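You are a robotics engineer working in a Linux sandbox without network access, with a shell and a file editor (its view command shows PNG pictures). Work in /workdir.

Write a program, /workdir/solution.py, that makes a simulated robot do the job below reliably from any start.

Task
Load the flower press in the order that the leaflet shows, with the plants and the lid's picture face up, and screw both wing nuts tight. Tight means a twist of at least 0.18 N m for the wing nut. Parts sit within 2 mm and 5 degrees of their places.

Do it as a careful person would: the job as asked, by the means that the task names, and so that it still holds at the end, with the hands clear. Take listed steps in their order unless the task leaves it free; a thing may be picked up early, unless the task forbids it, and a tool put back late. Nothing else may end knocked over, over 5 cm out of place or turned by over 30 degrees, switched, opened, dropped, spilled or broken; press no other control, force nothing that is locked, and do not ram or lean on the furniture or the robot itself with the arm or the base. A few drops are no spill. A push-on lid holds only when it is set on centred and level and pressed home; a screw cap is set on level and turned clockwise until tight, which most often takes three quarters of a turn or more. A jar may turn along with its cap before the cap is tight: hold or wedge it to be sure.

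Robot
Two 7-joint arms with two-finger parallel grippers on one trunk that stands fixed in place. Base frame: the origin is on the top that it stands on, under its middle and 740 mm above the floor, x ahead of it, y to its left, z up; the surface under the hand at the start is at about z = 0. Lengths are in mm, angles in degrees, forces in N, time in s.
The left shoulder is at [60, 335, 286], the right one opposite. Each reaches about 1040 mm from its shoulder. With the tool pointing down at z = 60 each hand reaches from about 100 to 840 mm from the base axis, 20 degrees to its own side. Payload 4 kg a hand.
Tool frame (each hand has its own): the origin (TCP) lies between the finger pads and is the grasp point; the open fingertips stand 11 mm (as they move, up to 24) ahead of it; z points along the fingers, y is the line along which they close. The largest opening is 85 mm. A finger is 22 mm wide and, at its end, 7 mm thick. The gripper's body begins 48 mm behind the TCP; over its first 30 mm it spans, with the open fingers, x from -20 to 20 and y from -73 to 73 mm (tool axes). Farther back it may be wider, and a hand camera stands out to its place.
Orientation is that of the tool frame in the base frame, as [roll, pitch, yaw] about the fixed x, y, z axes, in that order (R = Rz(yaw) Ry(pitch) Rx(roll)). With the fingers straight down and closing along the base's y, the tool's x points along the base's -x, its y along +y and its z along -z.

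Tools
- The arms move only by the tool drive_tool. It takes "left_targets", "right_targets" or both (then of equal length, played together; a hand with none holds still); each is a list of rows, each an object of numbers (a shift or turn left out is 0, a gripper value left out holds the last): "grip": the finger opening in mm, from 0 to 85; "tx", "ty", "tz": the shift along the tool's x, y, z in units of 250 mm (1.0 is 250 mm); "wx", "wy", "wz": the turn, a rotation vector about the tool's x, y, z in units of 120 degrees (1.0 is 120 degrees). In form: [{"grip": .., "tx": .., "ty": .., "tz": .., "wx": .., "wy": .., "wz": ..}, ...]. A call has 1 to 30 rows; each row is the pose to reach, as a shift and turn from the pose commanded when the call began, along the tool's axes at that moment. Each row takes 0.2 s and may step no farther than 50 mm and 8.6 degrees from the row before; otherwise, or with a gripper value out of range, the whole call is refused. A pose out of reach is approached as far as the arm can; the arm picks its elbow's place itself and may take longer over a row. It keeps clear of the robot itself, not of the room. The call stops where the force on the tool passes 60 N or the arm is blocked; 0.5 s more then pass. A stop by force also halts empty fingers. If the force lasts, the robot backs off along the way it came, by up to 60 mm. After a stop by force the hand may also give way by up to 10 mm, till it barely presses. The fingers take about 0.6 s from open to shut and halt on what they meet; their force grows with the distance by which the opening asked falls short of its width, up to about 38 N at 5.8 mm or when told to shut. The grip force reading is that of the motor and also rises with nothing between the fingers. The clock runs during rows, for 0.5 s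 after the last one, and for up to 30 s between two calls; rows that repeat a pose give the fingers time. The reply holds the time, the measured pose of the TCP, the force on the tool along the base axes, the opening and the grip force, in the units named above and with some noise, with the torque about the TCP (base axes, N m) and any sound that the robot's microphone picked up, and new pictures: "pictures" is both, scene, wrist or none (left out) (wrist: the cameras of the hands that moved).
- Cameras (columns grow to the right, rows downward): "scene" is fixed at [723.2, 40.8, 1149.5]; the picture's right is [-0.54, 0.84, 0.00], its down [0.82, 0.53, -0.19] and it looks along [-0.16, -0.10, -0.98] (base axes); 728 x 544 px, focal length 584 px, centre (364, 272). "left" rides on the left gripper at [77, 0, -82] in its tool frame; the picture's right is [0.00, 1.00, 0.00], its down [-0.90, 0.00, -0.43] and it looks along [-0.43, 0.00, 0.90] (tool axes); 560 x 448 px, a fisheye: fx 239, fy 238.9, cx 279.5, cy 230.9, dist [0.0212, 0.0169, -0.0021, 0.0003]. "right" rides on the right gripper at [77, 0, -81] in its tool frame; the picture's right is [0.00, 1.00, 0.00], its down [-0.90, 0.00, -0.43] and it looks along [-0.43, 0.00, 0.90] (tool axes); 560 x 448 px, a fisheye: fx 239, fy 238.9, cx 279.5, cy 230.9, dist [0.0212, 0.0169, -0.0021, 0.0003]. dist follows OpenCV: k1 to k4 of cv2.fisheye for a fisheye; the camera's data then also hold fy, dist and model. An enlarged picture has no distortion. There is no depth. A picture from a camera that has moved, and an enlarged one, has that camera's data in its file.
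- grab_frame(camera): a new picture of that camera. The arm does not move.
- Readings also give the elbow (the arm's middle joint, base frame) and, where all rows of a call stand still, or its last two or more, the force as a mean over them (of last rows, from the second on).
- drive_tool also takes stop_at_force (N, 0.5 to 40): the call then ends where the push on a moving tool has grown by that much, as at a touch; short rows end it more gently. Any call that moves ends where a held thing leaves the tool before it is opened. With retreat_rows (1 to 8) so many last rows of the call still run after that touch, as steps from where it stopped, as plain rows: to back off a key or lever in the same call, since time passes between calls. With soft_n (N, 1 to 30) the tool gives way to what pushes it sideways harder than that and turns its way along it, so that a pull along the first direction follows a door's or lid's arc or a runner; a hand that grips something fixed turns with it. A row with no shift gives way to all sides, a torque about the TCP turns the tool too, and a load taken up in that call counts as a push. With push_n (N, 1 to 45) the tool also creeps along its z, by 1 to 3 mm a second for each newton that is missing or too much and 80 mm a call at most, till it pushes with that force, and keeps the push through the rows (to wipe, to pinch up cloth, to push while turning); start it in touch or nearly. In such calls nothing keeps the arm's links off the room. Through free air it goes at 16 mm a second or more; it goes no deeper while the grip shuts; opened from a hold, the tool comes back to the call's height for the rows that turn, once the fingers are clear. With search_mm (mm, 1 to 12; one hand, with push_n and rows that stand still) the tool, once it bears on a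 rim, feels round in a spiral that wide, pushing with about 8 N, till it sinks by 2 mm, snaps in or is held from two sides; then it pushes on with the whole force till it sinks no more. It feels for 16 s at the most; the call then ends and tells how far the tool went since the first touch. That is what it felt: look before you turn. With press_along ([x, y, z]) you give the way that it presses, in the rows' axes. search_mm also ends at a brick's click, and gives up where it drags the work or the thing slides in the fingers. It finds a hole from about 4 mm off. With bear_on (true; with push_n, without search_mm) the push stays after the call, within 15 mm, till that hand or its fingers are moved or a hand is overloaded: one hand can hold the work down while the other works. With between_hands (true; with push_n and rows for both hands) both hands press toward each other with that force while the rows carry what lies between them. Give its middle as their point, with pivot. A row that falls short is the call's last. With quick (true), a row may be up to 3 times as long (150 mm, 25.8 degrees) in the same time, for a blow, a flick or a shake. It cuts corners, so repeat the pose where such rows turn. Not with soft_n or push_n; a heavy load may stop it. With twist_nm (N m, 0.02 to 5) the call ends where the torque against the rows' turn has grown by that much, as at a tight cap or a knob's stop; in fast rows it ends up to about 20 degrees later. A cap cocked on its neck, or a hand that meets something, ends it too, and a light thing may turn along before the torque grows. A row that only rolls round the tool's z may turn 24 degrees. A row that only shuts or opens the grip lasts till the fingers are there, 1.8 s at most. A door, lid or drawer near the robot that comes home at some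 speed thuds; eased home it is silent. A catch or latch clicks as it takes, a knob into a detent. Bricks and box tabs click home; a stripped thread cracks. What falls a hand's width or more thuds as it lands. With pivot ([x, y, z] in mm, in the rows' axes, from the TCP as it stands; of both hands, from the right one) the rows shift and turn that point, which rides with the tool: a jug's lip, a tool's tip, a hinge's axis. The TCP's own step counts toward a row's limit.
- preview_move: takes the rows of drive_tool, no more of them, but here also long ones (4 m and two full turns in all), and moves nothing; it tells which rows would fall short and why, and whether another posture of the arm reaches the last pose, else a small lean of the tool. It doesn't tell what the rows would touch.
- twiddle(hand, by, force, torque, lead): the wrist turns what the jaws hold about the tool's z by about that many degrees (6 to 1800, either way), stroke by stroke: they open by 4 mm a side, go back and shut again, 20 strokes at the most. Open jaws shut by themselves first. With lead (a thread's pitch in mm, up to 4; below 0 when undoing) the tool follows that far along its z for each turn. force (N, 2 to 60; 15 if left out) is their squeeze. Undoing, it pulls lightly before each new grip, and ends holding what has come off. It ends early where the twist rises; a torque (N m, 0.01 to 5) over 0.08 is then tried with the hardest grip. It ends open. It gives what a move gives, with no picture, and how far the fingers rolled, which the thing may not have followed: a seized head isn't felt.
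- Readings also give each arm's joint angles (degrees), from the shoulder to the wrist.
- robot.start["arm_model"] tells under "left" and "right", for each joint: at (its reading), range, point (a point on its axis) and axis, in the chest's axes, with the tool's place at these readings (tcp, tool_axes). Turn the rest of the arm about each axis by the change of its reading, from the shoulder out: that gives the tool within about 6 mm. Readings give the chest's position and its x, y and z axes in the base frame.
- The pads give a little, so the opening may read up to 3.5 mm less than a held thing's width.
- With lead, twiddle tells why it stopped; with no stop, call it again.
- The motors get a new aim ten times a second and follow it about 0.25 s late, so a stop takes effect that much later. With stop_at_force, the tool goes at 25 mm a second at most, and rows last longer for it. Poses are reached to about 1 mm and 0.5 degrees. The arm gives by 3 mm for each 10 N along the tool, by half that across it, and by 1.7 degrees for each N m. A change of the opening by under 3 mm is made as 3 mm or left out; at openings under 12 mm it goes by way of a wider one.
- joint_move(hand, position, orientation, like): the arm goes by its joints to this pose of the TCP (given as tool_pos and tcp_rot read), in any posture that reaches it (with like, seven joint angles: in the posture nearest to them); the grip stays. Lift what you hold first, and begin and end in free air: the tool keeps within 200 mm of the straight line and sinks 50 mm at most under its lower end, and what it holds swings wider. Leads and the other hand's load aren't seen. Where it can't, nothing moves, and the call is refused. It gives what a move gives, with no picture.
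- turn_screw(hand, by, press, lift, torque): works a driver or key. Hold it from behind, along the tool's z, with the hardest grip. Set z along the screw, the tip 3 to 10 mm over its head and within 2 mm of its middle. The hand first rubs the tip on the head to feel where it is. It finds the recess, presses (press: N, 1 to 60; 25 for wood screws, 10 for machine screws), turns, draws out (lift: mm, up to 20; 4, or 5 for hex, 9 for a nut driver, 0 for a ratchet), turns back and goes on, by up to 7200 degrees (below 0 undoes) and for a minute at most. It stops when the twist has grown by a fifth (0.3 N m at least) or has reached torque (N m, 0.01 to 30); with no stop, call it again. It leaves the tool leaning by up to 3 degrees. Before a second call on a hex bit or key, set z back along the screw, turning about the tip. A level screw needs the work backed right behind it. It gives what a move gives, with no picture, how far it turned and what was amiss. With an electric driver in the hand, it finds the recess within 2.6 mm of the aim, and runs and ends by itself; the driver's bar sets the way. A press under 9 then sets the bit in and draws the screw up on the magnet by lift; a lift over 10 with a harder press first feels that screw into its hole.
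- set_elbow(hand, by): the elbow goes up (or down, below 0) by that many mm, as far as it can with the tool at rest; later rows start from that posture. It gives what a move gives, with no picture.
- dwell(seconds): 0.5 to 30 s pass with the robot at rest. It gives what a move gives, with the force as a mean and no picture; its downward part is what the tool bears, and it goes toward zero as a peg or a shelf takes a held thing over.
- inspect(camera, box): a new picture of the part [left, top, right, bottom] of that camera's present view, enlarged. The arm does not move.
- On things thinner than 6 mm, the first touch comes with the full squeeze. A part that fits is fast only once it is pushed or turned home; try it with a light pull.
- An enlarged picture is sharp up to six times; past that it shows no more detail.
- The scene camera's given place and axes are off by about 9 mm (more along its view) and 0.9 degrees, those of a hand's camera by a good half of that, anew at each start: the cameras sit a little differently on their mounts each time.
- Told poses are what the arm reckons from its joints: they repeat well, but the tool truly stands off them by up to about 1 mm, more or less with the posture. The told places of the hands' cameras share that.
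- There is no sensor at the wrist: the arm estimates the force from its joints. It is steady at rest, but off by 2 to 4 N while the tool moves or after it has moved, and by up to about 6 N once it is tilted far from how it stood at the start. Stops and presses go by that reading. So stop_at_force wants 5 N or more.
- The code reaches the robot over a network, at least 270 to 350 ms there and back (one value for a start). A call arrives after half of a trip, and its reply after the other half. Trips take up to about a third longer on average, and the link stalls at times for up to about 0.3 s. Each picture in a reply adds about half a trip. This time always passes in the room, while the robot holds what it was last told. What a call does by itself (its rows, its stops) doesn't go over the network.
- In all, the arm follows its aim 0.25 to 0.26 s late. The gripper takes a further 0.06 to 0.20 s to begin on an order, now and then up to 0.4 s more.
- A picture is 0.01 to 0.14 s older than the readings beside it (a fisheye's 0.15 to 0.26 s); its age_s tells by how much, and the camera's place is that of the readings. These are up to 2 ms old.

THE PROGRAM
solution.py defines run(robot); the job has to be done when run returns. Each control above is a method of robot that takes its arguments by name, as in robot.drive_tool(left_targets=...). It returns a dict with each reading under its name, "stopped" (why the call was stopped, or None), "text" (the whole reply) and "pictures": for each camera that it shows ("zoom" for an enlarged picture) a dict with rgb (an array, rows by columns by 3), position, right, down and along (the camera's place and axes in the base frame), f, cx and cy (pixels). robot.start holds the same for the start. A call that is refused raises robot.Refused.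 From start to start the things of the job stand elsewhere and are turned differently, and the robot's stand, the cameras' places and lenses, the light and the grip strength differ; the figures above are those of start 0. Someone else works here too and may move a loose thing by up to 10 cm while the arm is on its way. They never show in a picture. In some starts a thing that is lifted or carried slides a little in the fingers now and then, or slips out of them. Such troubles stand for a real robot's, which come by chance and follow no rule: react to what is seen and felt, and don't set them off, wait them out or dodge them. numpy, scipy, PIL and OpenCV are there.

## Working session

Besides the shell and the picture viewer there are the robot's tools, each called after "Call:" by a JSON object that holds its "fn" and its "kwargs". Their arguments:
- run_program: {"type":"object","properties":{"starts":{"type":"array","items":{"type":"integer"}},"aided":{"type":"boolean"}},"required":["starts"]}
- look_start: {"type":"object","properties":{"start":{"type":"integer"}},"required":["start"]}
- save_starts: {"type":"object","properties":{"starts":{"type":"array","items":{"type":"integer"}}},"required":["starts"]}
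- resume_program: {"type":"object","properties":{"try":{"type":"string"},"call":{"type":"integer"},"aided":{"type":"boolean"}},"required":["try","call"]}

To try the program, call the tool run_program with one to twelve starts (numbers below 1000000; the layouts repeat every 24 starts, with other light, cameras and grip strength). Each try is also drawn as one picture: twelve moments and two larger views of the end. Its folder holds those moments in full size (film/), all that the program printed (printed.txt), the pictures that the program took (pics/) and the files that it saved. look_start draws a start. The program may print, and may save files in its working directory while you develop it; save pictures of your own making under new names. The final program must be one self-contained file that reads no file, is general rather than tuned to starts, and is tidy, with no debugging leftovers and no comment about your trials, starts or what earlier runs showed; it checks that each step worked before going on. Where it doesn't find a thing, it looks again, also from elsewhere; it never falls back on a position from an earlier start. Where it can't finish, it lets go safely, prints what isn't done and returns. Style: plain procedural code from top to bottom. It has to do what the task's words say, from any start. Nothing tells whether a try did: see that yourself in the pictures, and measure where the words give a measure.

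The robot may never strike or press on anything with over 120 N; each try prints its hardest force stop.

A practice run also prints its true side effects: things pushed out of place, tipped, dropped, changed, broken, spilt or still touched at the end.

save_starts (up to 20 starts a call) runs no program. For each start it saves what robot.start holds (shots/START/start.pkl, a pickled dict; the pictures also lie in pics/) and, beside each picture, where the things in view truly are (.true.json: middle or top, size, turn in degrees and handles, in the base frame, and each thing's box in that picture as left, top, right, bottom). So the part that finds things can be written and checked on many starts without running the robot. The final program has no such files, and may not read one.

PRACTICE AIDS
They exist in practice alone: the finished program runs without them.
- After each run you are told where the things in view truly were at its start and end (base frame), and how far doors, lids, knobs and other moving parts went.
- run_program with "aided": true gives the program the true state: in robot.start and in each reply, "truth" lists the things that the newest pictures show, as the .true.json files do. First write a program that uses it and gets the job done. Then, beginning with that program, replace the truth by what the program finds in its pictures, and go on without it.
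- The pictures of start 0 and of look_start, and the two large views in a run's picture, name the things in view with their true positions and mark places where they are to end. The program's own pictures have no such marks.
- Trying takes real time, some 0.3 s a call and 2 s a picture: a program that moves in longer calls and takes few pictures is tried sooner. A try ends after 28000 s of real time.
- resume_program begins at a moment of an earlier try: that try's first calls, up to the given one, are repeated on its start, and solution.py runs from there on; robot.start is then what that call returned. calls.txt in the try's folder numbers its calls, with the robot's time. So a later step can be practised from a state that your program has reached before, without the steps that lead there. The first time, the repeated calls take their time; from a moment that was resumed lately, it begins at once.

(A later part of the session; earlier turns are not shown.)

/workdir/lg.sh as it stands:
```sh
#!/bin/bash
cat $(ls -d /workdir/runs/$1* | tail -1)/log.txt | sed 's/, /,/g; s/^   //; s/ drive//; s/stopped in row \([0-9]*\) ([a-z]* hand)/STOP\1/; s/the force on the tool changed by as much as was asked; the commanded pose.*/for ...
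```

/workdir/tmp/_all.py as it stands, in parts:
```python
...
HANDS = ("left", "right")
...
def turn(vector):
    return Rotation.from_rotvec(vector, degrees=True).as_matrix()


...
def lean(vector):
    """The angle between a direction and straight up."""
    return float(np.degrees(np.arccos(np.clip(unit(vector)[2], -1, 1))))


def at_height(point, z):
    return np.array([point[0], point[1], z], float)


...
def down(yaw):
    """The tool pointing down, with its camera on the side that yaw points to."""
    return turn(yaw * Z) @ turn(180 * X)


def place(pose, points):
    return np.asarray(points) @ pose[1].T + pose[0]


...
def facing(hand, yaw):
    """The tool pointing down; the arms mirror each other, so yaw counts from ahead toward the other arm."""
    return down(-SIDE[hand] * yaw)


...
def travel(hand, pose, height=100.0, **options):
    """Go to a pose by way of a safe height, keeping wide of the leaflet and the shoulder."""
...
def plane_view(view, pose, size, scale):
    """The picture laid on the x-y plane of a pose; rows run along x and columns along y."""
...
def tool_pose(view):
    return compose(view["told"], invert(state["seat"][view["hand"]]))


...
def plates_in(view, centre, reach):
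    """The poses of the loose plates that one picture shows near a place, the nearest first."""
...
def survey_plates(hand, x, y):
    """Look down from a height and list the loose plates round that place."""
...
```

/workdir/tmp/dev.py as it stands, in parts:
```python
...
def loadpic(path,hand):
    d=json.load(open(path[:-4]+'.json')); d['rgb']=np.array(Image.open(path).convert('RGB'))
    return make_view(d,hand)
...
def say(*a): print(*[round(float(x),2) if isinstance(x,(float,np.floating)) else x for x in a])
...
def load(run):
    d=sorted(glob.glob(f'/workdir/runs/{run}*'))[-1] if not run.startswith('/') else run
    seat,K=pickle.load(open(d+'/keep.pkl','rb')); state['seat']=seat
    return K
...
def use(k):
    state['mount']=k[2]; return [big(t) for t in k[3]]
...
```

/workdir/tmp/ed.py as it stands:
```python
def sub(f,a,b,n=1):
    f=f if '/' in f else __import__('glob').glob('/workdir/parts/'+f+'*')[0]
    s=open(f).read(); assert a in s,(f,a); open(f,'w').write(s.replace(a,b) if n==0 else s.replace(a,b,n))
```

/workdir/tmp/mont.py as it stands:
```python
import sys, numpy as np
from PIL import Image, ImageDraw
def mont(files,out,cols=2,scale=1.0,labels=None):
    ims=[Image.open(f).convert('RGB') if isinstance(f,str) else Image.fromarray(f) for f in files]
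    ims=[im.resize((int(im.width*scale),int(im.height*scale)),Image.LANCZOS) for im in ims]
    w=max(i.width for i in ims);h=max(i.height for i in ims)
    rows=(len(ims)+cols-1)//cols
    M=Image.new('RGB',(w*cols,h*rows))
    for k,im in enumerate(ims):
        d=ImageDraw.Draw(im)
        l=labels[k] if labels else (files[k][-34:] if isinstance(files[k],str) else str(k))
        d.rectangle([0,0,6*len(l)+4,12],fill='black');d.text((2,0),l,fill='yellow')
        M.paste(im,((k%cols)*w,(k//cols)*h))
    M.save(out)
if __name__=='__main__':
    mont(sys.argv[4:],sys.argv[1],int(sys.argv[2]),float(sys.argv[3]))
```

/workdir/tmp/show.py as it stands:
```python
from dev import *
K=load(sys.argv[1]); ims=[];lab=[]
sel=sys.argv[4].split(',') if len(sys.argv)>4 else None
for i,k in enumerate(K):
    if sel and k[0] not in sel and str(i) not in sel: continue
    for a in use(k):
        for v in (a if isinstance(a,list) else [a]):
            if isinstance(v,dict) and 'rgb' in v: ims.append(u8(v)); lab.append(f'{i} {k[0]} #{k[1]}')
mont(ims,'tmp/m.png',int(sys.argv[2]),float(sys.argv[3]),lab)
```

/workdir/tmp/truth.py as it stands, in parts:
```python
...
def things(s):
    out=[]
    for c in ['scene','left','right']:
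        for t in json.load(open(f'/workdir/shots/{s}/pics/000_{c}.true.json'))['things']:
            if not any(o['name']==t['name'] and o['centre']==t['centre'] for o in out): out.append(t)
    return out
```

```bash
cd /workdir && ./lg.sh 014 170 | awk '/^#110 /,/^#133 /' | sed 's/ M\[[^]]*\]//'; ./lg.sh 014 170 | awk '/^#29 /,/^#33 /';  python3 tmp/show.py 014 3 0.8 survey
```

```text
#110 r [446.2,63.6,88.5] [179.6,-0.1,108.2] F[0.1,0.4,-0.3] w53.9/17.4 J[45,45,0,82,0,53,62]  
#111 r [446.1,63.2,78.9] [179.6,-0.1,108.3] F[0.6,-0.7,1.0] w53.9/17.2 J[45,46,0,82,0,52,62]  
#112 r [446.0,63.2,79.8] [179.6,-0.5,107.9] F[-0.2,-1.3,1.5] w53.9/17.7 J[45,45,0,82,0,52,62]  
#113 r [446.8,64.7,80.0] [179.5,-0.4,107.9] F[-0.8,-1.8,-0.2] w53.9/17.1 J[45,46,0,82,0,52,62]  
#114 r [446.0,63.4,80.3] [179.5,0.1,107.9] F[-0.5,-1.7,0.0] w53.9/17.3 J[46,46,0,82,0,52,62]  
#115 r [446.4,64.1,79.3] [179.5,-0.2,108.3] F[-1.0,-0.3,-0.6] w53.9/17.2 J[45,46,0,82,0,52,62]  
#116 r [446.4,63.9,74.6] [179.5,-0.2,108.2] F[-1.2,-2.6,0.1] w53.9/17.5 J[45,46,-1,82,1,51,62] {'stop_at_force': 6} STOP5: force
[117 176s] held blotter [ 7.3  -0.09 13.73] [-0.43 -0.26 -0.12] 0.97
#118 r [446.2,64.1,104.9] [179.5,-0.3,108.3] F[-0.7,-0.5,-2.1] w53.9/17.2 J[45,43,-1,81,1,55,62]  
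#119 r [544.7,-62.8,91.2] [-179.7,-0.3,108.4] F[0.2,-0.9,0.2] w53.9/17.2 J[27,45,-3,80,2,55,78]  
[120 180s] bolt [-0.2   0.16  0.  ] 0.77
#121 r [493.7,93.0,91.3] [-179.6,-0.4,108.3] F[0.6,-1.0,0.2] w53.9/17.7 J[43,52,-2,66,1,62,64]  
[122 183s] bolt [-0.18  0.05  0.  ] 0.73
[122 183s] spacing 163.89
[125 183s] held blotter [ 7.19  0.3  13.7 ] [ 0.48 -0.38 -0.19] 0.95
#126 r [445.9,63.6,89.1] [179.4,-0.3,108.3] F[-1.4,-1.6,-0.4] w53.9/17.2 J[44,45,-2,82,2,53,62]  
#127 r [446.1,63.6,79.6] [179.4,-0.3,108.3] F[-0.5,-1.5,-0.2] w53.9/18.2 J[44,45,-2,82,2,52,62]  
#128 r [446.3,63.9,69.1] [179.4,-0.3,108.3] F[-1.6,-1.8,0.2] w53.9/17.4 J[45,46,-1,83,1,50,62] {'stop_at_force': 6} 
[129 190s] held blotter [ 7.24  0.06 13.6 ] [ 0.85 -0.34 -0.13] 0.96
[129 190s] ends [52.48 52.59]
#130 r [446.1,63.8,42.9] [179.4,-0.3,108.3] F[-0.9,-0.7,1.1] w53.9/17.7 J[45,49,-1,84,1,47,62] {'stop_at_force': 6} 
#131 r [446.2,63.9,43.1] [179.4,-0.3,108.3] F[-1.0,-0.7,1.5] w64.0/0.0 J[45,49,-1,84,1,47,62]  
#132 r [446.5,63.8,105.4] [179.4,-0.3,108.3] F[-0.9,-0.9,-0.3] w64.0/0.0 J[44,43,-2,81,1,55,62]  
[133 196s] seated blotter [ 1.53 -0.57  0.64] [0.54 0.1  0.13] 1.0
#134 r [426.0,-241.1,92.3] [178.1,0.5,87.8] F[-1.5,-0.8,-1.6] w66.9/0.1 J[18,27,5,119,-2,33,76]  
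[135 200s]   cand [ 421.91 -234.76   20.  ] [ 422.48 -234.3    20.83] 0.89 1.0
[135 200s]   cand [ 358.02 -230.53   20.  ] [ 371.86 -235.45   47.39] 0.85 0.86
[136 200s] close card [ 422.47 -234.31   20.8 ] 88.16 0.98 1.0
[136 200s] grasp [ 421.99 -242.3    34.15] 88.16 0.98 40.0
#137 r [422.0,-242.4,53.9] [178.7,-0.1,88.2] F[0.3,-0.8,-0.1] w66.9/0.1 J[16,32,3,121,-3,26,78]  
#138 r [422.5,-242.5,47.7] [178.7,-0.1,88.2] F[-0.3,-1.7,-0.1] w66.9/0.0 J[16,33,3,121,-3,25,78]  
#139 r [421.8,-242.6,47.9] [179.2,0.0,88.2] F[-1.3,-2.0,0.4] w66.9/0.0 J[16,33,3,121,-3,26,78]  
#140 r [422.3,-242.1,34.0] [179.2,0.0,88.2] F[-0.7,-1.6,-0.7] w66.9/0.0 J[16,35,3,121,-3,23,78] {'stop_at_force': 6} 
#141 r [422.4,-242.1,34.2] [179.2,0.0,88.2] F[-0.6,-1.6,-0.7] w53.9/21.1 J[16,35,3,121,-3,23,78]  
#142 r [421.8,-242.3,46.1] [179.2,0.0,88.2] F[-2.3,-1.4,-1.0] w53.9/20.6 J[16,33,3,121,-3,25,77]  
#143 r [545.5,-62.4,91.8] [-180.0,-0.1,108.1] F[-0.9,-1.7,0.3] w53.9/20.9 J[28,45,-2,80,1,55,78]  
[144 213s] bolt [0.57 0.19 0.  ] 0.75
#145 r [493.7,93.1,92.0] [-179.9,-0.1,108.6] F[-1.8,-2.3,0.2] w53.9/20.9 J[44,51,-1,67,0,62,64]  
[146 216s] bolt [0.46 0.05 0.  ] 0.76
[146 216s] spacing 163.9
[149 216s] held card [ 7.31  0.27 12.96] [-0.05 -0.14 -0.16] 0.98
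#150 r [446.8,63.9,89.7] [179.9,-0.1,108.1] F[-1.5,-2.7,0.8] w53.9/21.4 J[45,45,-1,81,1,54,62]  
#151 r [446.7,63.5,80.1] [179.9,-0.1,108.1] F[-1.1,-0.5,-1.0] w53.9/20.4 J[45,46,-1,82,1,52,62]  
#152 r [446.9,64.0,68.9] [179.9,-0.1,108.2] F[-0.7,-0.8,1.3] w53.9/21.6 J[45,47,-1,82,1,51,62] {'stop_at_force': 6} 
[153 223s] held card [ 7.38 -0.02 12.41] [-0.22  1.61 -0.19] 0.97
[153 223s] ends [54.95 50.06]
#154 r [447.1,64.0,46.0] [179.9,-0.1,108.1] F[-0.3,-2.1,0.5] w53.9/20.9 J[45,49,-1,83,1,48,62] {'stop_at_force': 6} 
#155 r [447.1,64.1,46.2] [179.9,-0.1,108.1] F[-0.3,-2.1,0.7] w64.0/0.0 J[45,49,-1,83,1,48,62]  
#156 r [446.4,63.9,105.2] [179.9,-0.1,108.1] F[-2.0,-1.0,-0.6] w64.0/0.0 J[45,44,0,80,0,56,63]  
[157 229s] seated card [ 1.75 -0.87 -0.99] [-0.02 -0.44 -0.03] 0.94
#158 r [470.4,-290.2,214.8] [179.7,0.2,180.0] F[-1.8,0.5,1.8] w84.7/0.2 J[-19,23,-34,100,14,61,161]  
#160 r [440.3,-450.9,229.1] [179.8,-0.1,110.0] F[-0.2,-1.1,0.8] w84.7/0.1 J[-30,18,-16,101,5,62,123]  
#161 l [469.3,289.7,215.2] [179.9,-0.1,-180.0] F[-1.2,1.7,0.3] w85.1/0.1 J[-15,22,-28,100,12,61,163]  
[162 239s]   cand [496. 314.  20.] [495.24 313.29  22.02] 0.34 1.0
[162 239s]   cand [578. 314.  20.] [578.05 312.34  22.19] 2.65 0.94
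[162 239s]   cand [443.56  70.2   20.  ] [443.3   76.53  29.34] 1.91 0.99
#163 l [439.6,450.4,230.4] [-179.7,0.0,-110.2] F[-1.8,-1.0,0.6] w85.1/0.0 J[-26,17,-10,101,3,62,125]  
#164 r [400.6,-330.3,214.8] [-179.9,0.2,-179.8] F[0.0,-1.3,-0.6] w84.7/0.1 J[-28,14,-34,112,9,57,170]  
#166 r [440.8,-450.7,229.2] [180.0,-0.4,109.8] F[-2.2,-1.1,-0.7] w84.7/0.1 J[-30,18,-16,101,5,62,122]  
#167 l [399.4,330.3,215.2] [179.9,0.2,179.6] F[-2.7,0.8,-0.1] w85.1/0.0 J[-24,12,-28,112,7,56,173]  
[168 253s]   cand [496. 314.  20.] [495.56 313.27  21.25] 0.04 1.0
[168 253s]   cand [580. 314.  20.] [578.56 312.97  21.78] 2.76 1.0
[168 253s]   cand [254.25 366.84  20.  ] [252.02 367.89  25.22] 5.69 1.0
[169 253s] plate lid [252.02 367.89  25.22] 160.63 5.69
#170 l [439.5,450.3,230.0] [-179.9,-0.1,-110.2] F[-2.0,-0.1,1.3] w85.1/0.0 J[-26,17,-11,101,3,62,124]  
#171 r [600.6,-290.0,214.3] [-179.9,0.3,-179.9] F[-1.6,-1.4,0.1] w84.7/0.1 J[-13,39,-32,73,21,73,161]  
#173 r [440.4,-450.5,229.1] [179.7,-0.3,110.1] F[-1.4,-2.3,-1.0] w84.7/0.0 J[-31,18,-17,101,6,62,122]  
#174 l [599.3,289.1,215.5] [-180.0,0.2,179.9] F[-2.6,0.6,0.1] w85.1/0.1 J[-10,38,-26,73,16,72,164]  
[175 266s]   cand [496. 316.  20.] [495.85 314.69  21.25] 0.45 1.0
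[175 266s]   cand [578. 316.  20.] [577.53 313.81  23.04] 0.23 0.99
#176 l [439.7,450.7,230.1] [-179.5,0.2,-110.1] F[-1.9,0.1,0.4] w85.1/0.0 J[-26,17,-10,102,3,61,125]  
#177 r [520.2,-59.9,214.9] [179.9,0.1,-179.8] F[-2.1,-3.1,0.6] w84.7/0.1 J[12,39,-35,75,22,73,133]  
[178 273s]   cand [442.6   74.67  20.  ] [445.14  72.12  27.31] 0.18 0.99
#179 r [440.2,-451.1,229.0] [179.7,0.0,109.9] F[0.2,-0.1,0.7] w84.7/0.0 J[-32,18,-18,101,6,62,122]  
#180 l [518.8,59.3,214.9] [-180.0,0.2,179.6] F[-2.6,-0.3,0.7] w85.1/0.1 J[14,38,-29,75,18,72,136]  
[181 280s]   cand [444.2   73.22  20.  ] [445.79  73.1   24.34] 0.93 0.99
[181 280s]   cand [498. 316.  20.] [496.58 312.04  25.38] 0.69 1.0
[181 280s]   cand [580.41 300.04  20.  ] [584.22 307.13  13.87] 1.86 0.87
[181 280s] NOPLATE fern
[181 280s] STATE {'mount': {'left': [-4.127,-2.175,10.723,0.259,-0.393,0.363],'right': [-5.872,-2.247,4.053,0.282,0.335,-0.263],'scene': [0.0,0.0,0.0,0.0,0.0,0.0]},'stack
#182 l [429.3,370.6,170.0] [-179.8,0.2,-160.4] F[-2.0,-0.2,1.2] w85.1/0.0 J[-25,20,-24,112,11,50,156]  
#184 l [600.1,369.4,170.8] [-179.9,0.3,-160.4] F[-1.8,-0.5,0.7] w85.1/0.1 J[-16,40,-22,78,15,65,153]  
#186 l [447.7,493.1,75.0] [-179.9,0.2,-150.4] F[-1.6,0.0,0.4] w85.1/0.1 J[-35,35,-17,110,16,38,158]  
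#188 l [387.2,458.1,75.4] [180.0,0.3,-150.4] F[0.0,0.4,-1.2] w85.1/0.2 J[-35,29,-18,122,17,30,155]  
#190 l [387.3,458.5,74.9] [-179.9,-0.1,-55.9] F[-2.0,-0.4,0.4] w85.1/0.0 J[-14,28,10,123,-10,30,87]  
#191 l [387.7,458.5,75.2] [-179.9,-0.1,-40.2] F[-1.5,-1.7,0.1] w85.1/0.1 J[-11,28,14,123,-13,30,75]  
#193 l [387.3,458.3,74.5] [179.7,-0.2,54.1] F[-2.9,1.2,0.5] w85.1/0.0 J[8,32,40,124,-36,36,4]  
#194 l [387.7,458.0,75.3] [179.9,0.1,69.7] F[-1.9,1.4,0.3] w85.1/0.1 J[11,34,46,124,-40,38,-8]  
#196 l [491.1,492.5,75.4] [-179.9,0.0,-24.8] F[-2.4,-0.3,0.9] w85.1/0.0 J[-8,38,19,102,-17,42,61]  
#197 l [541.1,516.2,75.0] [-179.8,0.2,-90.3] F[-2.6,0.4,0.0] w85.1/0.0 J[-21,42,1,90,-1,47,112]  
#199 l [540.5,445.4,75.9] [-179.8,0.2,-90.2] F[-1.9,0.4,-0.9] w85.1/0.0 J[-12,40,2,95,-2,45,105]  
#201 l [440.6,449.9,230.1] [-179.8,0.2,-110.3] F[-0.6,-0.4,0.4] w85.1/0.0 J[-21,17,-4,102,1,61,126]  
#202 r [430.5,-369.7,169.5] [179.9,-0.1,160.1] F[-1.6,-2.2,-1.3] w84.7/0.1 J[-28,21,-28,111,13,50,153]  
#204 r [601.2,-369.6,169.9] [179.9,-0.1,160.0] F[-1.2,-0.6,-0.3] w84.7/0.0 J[-18,41,-25,77,18,66,151]  
#206 r [530.0,-404.3,74.4] [179.7,0.1,150.0] F[-1.2,-1.7,0.1] w84.7/0.0 J[-22,40,-20,98,18,44,144]  
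#208 r [469.4,-369.0,74.8] [179.8,0.2,150.1] F[0.6,0.1,-0.3] w84.7/0.1 J[-20,35,-20,111,19,37,138]  
#210 r [470.3,-369.0,74.7] [-180.0,-0.2,55.8] F[-0.2,-2.2,-2.2] w84.7/0.1 J[-2,33,6,112,-6,36,67]  
#211 r [470.1,-369.3,74.7] [-180.0,-0.2,40.0] F[-1.4,-0.6,-0.2] w84.7/0.1 J[2,33,10,112,-10,36,55]  
#213 r [469.9,-369.0,74.5] [-179.9,0.0,-54.4] F[0.1,-2.0,-0.7] w84.7/0.0 J[20,36,36,113,-32,41,-18]  
#214 r [469.9,-369.5,74.8] [-179.9,0.0,-70.0] F[0.5,0.8,0.1] w84.7/0.0 J[23,38,42,113,-36,43,-29]  
#216 r [515.2,-412.7,74.7] [179.9,-0.1,26.3] F[-0.9,-0.4,0.2] w84.7/0.0 J[0,38,15,102,-14,42,49]  
#217 r [544.6,-441.8,74.1] [179.9,-0.1,90.2] F[-0.5,-1.1,0.7] w84.7/0.0 J[-16,41,-4,94,3,45,101]  
#219 r [544.5,-371.7,74.8] [179.9,0.0,90.2] F[-0.3,-0.2,0.0] w84.7/0.0 J[-6,40,-2,96,2,44,94]  
#29 l [470.2,289.2,214.9] [179.9,0.0,180.0] F[-0.9,0.2,0.7] M[0.06,-0.31,0.03] w85.1/0.0 J[-14,22,-26,100,11,61,164]  
[30 57s]   cand [496. 314.  20.] [496.07 313.33  22.29] 0.75 1.0
[30 57s]   cand [439.93  78.35  20.  ] [440.07  77.06  20.03] 3.37 1.0
[30 57s]   cand [578. 314.  20.] [577.86 312.8   22.48] 2.14 0.94
[31 57s] plate blotter [496.07 313.33  22.29] 89.89 0.75
[32 57s] plate card [577.86 312.8   22.48] 89.78 2.14
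#33 l [439.8,449.9,230.2] [-179.8,0.0,-110.1] F[-2.2,-1.2,-0.6] M[0.27,-0.49,0.04] w85.1/0.0 J[-25,17,-9,101,3,62,125]  
```

View /workdir/tmp/m.png

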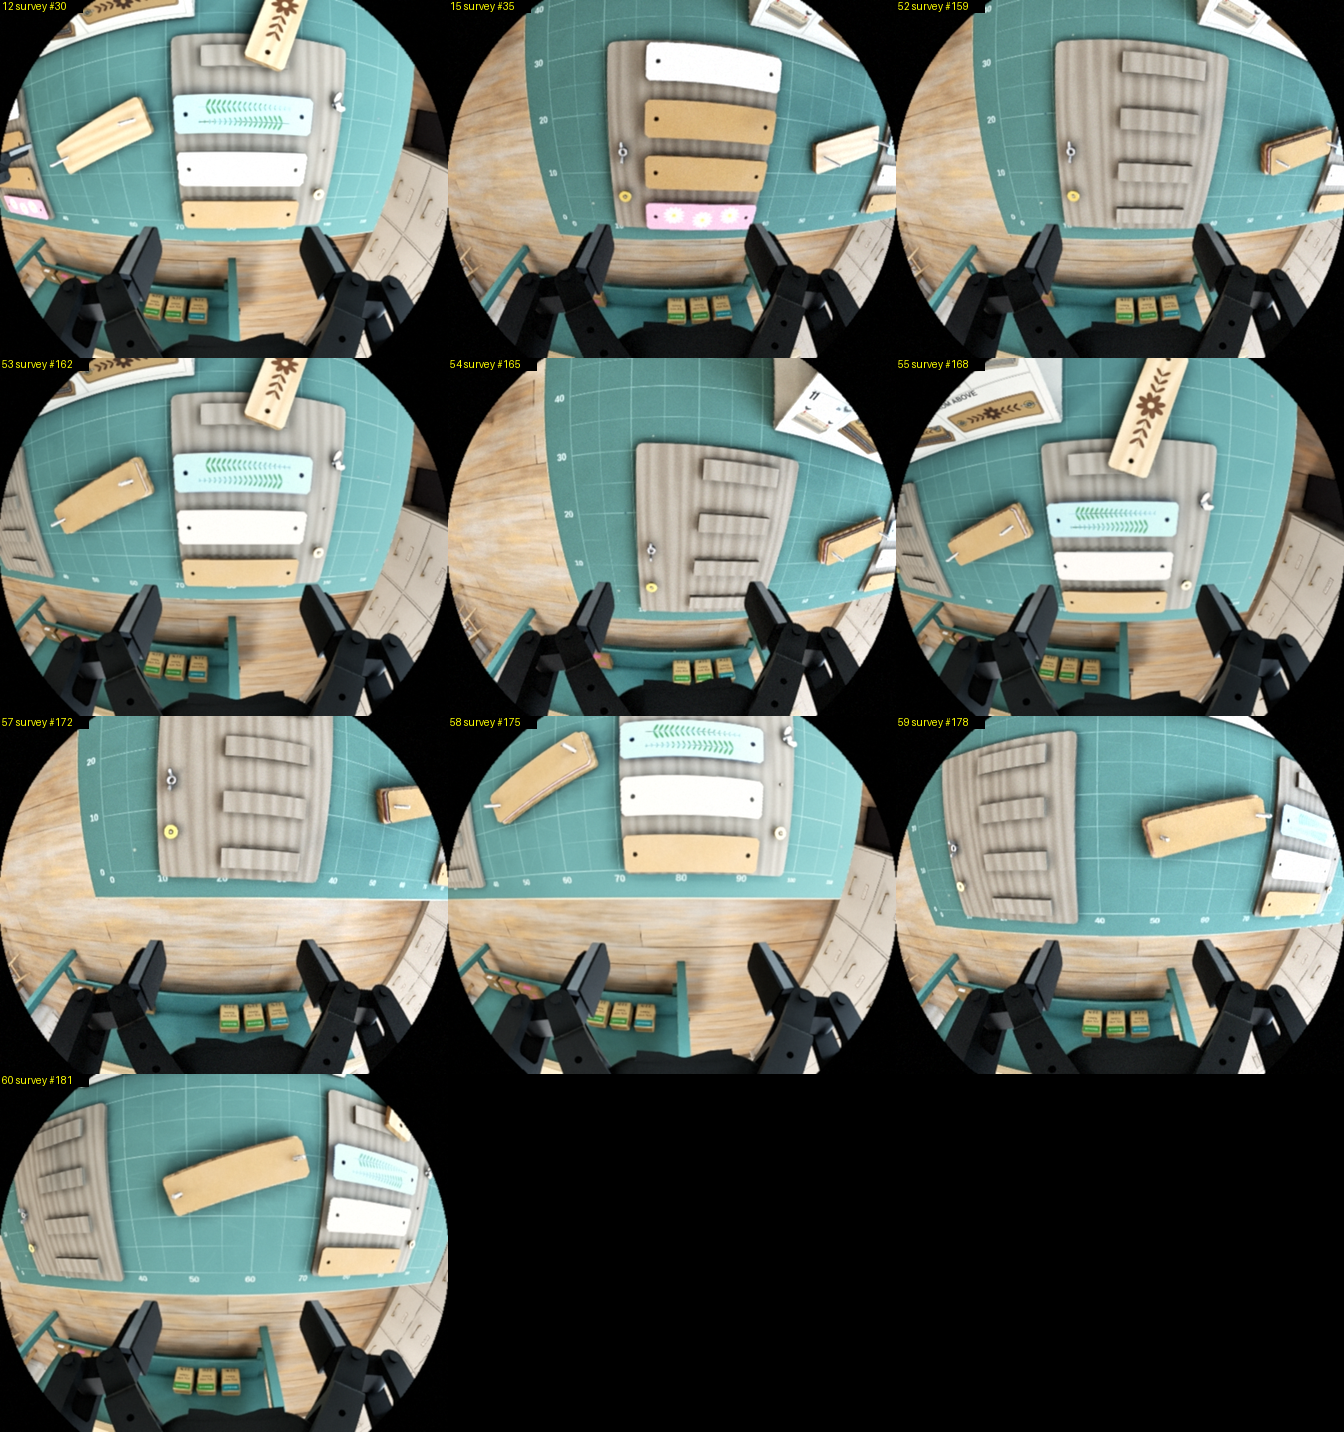

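```bash
cd /workdir && cat tmp/truth.py | head -20; cat > tmp/t1.py <<'E'
from dev import *
for s in [0]+list(range(2,28)):
    T=things(s); out=[]
    for h in HANDS:
        v=loadpic(f'shots/{s}/pics/000_{h}.png',h)
        def col(c,yaw,size):
            rgb,seen,_=plane_view(v,(np.array(c,float),turn(yaw*Z)),size,1.0)
            if seen.mean()<.8: return None
            p=rgb[seen]+1; return p
        f=[t for t in T if t['name']=='fern sheet'][0]
        p=col([*f['centre'][:2],21],f.get('yaw',90),(150,30))
        b=[t for t in T if 'base' in t['name']][0]
        m=col([b['centre'][0]+90,0,0],0,(60,160))
        def d(p): return '-' if p is None else '%s g/r %.2f'%(np.median(p,0).astype(int),np.median(p[:,1]/p[:,0]))
        if h=='left': out.append('fern '+d(p))
        out.append('mat '+d(m)+('' if m is None else ' p10 %.2f'%np.percentile(m[:,1]/m[:,0],10)))
    print(s,' | '.join(out))
E
python3 tmp/t1.py
```

```text
import json,numpy as np
def things(s):
    out=[]
    for c in ['scene','left','right']:
        for t in json.load(open(f'/workdir/shots/{s}/pics/000_{c}.true.json'))['things']:
            if not any(o['name']==t['name'] and o['centre']==t['centre'] for o in out): out.append(t)
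    return out
0 fern [229 255 255] g/r 1.11 | mat [109 166 156] g/r 1.52 p10 1.50 | mat [ 97 156 151] g/r 1.60 p10 1.55
2 fern [217 255 255] g/r 1.18 | mat [ 98 156 152] g/r 1.60 p10 1.55 | mat [ 99 151 145] g/r 1.53 p10 1.49
3 fern [185 229 240] g/r 1.24 | mat [ 95 144 133] g/r 1.51 p10 1.48 | mat [ 89 139 131] g/r 1.56 p10 1.54
4 fern [209 251 251] g/r 1.20 | mat [ 96 146 124] g/r 1.52 p10 1.49 | mat [ 86 154 149] g/r 1.80 p10 1.76
5 fern [188 246 251] g/r 1.31 | mat [ 79 131 118] g/r 1.66 p10 1.50 | mat [ 70 118 107] g/r 1.67 p10 0.99
6 fern [202 248 252] g/r 1.22 | mat [ 99 156 145] g/r 1.56 p10 1.49 | mat [107 160 149] g/r 1.49 p10 1.45
7 fern [197 247 253] g/r 1.26 | mat [ 90 146 143] g/r 1.61 p10 1.50 | mat [ 89 145 147] g/r 1.63 p10 1.56
8 fern [205 253 254] g/r 1.23 | mat [ 92 149 145] g/r 1.60 p10 1.56 | mat [ 82 135 133] g/r 1.64 p10 1.57
9 fern [190 236 249] g/r 1.25 | mat [ 85 139 132] g/r 1.62 p10 1.60 | mat [102 156 151] g/r 1.53 p10 1.47
10 fern [144 190 209] g/r 1.32 | mat [ 70 111  98] g/r 1.57 p10 1.52 | mat [ 74 119 108] g/r 1.61 p10 1.57
11 fern [171 232 250] g/r 1.35 | mat [ 71 120 117] g/r 1.68 p10 1.65 | mat [ 70 118 114] g/r 1.68 p10 1.65
12 fern [176 228 248] g/r 1.29 | mat [ 82 133 133] g/r 1.61 p10 1.57 | mat [102 156 152] g/r 1.52 p10 1.49
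13 fern [219 255 255] g/r 1.16 | mat [107 162 152] g/r 1.51 p10 1.48 | mat [102 156 148] g/r 1.52 p10 1.36
14 fern [182 228 245] g/r 1.25 | mat [ 77 120 119] g/r 1.56 p10 1.05 | mat [ 79 129 127] g/r 1.62 p10 1.01
15 fern [189 232 245] g/r 1.23 | mat [ 93 143 133] g/r 1.54 p10 1.51 | mat [ 86 133 123] g/r 1.54 p10 1.46
16 fern [214 249 251] g/r 1.16 | mat [ 99 146 135] g/r 1.47 p10 1.43 | mat [ 91 135 129] g/r 1.48 p10 1.44
17 fern [217 255 254] g/r 1.17 | mat [106 165 154] g/r 1.54 p10 1.51 | mat [ 99 156 149] g/r 1.57 p10 1.54
18 fern [169 215 238] g/r 1.27 | mat [ 74 118 111] g/r 1.59 p10 1.55 | mat [ 88 145 141] g/r 1.64 p10 1.60
19 fern [223 255 255] g/r 1.15 | mat [103 163 155] g/r 1.58 p10 1.53 | mat [ 82 126 115] g/r 1.53 p10 1.48
20 fern [181 225 234] g/r 1.24 | mat [ 80 122 115] g/r 1.53 p10 1.50 | mat [ 86 134 127] g/r 1.55 p10 1.53
21 fern [195 243 254] g/r 1.25 | mat [ 93 148 146] g/r 1.58 p10 1.55 | mat [ 86 134 132] g/r 1.55 p10 1.52
22 fern [145 194 208] g/r 1.34 | mat [ 63 106  98] g/r 1.66 p10 1.60 | mat [ 64 107 101] g/r 1.65 p10 1.60
23 fern [236 254 252] g/r 1.07 | mat [110 145 124] g/r 1.31 p10 1.28 | mat [ 79 115 102] g/r 1.44 p10 1.39
24 fern [167 222 243] g/r 1.33 | mat [ 77 129 123] g/r 1.68 p10 1.54 | mat [ 80 136 129] g/r 1.70 p10 1.56
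25 fern [179 216 220] g/r 1.20 | mat [ 79 125 118] g/r 1.58 p10 1.51 | mat [ 89 142 137] g/r 1.60 p10 1.56
26 fern [182 230 242] g/r 1.26 | mat [ 82 130 114] g/r 1.57 p10 1.51 | mat [ 90 138 121] g/r 1.54 p10 1.51
27 fern [190 228 239] g/r 1.20 | mat [ 91 134 116] g/r 1.47 p10 1.44 | mat [ 84 127 111] g/r 1.50 p10 1.47
```

```bash
cd /workdir && python3 - <<'E'
import sys; sys.path.insert(0,'tmp')
from ed import sub
sub('40','return (green > 1.1 * red + 4) & (green > 0.94 * blue)','return (green > 1.1 * red + 4) & (green * green > 1.38 * red * blue)')
sub('50','(inner[..., 1] < 0.3)','(inner[..., 1] < 0.55)')
sub('50','''        say("  cand", position, pose[0], lean(pose[1][:, 2]), support)\n''','')
sub('50','''def survey_plates(hand, x, y):
    """Look down from a height and list the loose plates round that place."""
    travel(hand, (np.array([x, y, 215.0]), down(180)), 130, grip=85)''','''def survey_plates(hand, x, y):
    """Look down from a height and list the loose plates round that place."""
    travel(hand, (np.array([x, y, 215.0]), facing(hand, 175)), 130, grip=85)''')
sub('70','((470, 290), (400, 330), (600, 290), (520, 60))','((470, 290), (370, 330), (600, 290), (520, 60))')
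E
cat > tmp/t1.py <<'E'
from dev import *
K=load('014')
for k in K:
    if k[0]=='survey':
        v=use(k)[0]; c=at_height(tool_pose(v)[0],0)
        print(k[1],[p[0].round().tolist() for p in plates_in(v,c,260)])
E
python3 tmp/t1.py;  python3 tmp/show.py 014 5 0.45 nut,washer
```

```text
30 [[496.0, 313.0, 22.0], [414.0, 314.0, 21.0], [414.0, 365.0, 21.0], [578.0, 313.0, 22.0], [440.0, 77.0, 20.0]]
35 [[505.0, -237.0, 22.0], [422.0, -234.0, 22.0], [587.0, -240.0, 21.0], [341.0, -231.0, 21.0]]
159 []
162 [[495.0, 313.0, 22.0], [414.0, 314.0, 21.0], [414.0, 365.0, 23.0], [578.0, 312.0, 22.0], [443.0, 76.0, 29.0]]
165 []
168 [[414.0, 313.0, 21.0], [416.0, 371.0, 14.0], [496.0, 313.0, 21.0], [252.0, 368.0, 25.0], [579.0, 313.0, 22.0], [242.0, 150.0, 18.0]]
172 []
175 [[578.0, 314.0, 23.0], [496.0, 315.0, 21.0], [414.0, 315.0, 23.0], [414.0, 386.0, 23.0]]
178 [[445.0, 72.0, 27.0]]
181 [[446.0, 73.0, 24.0], [497.0, 312.0, 25.0], [584.0, 307.0, 14.0]]
```

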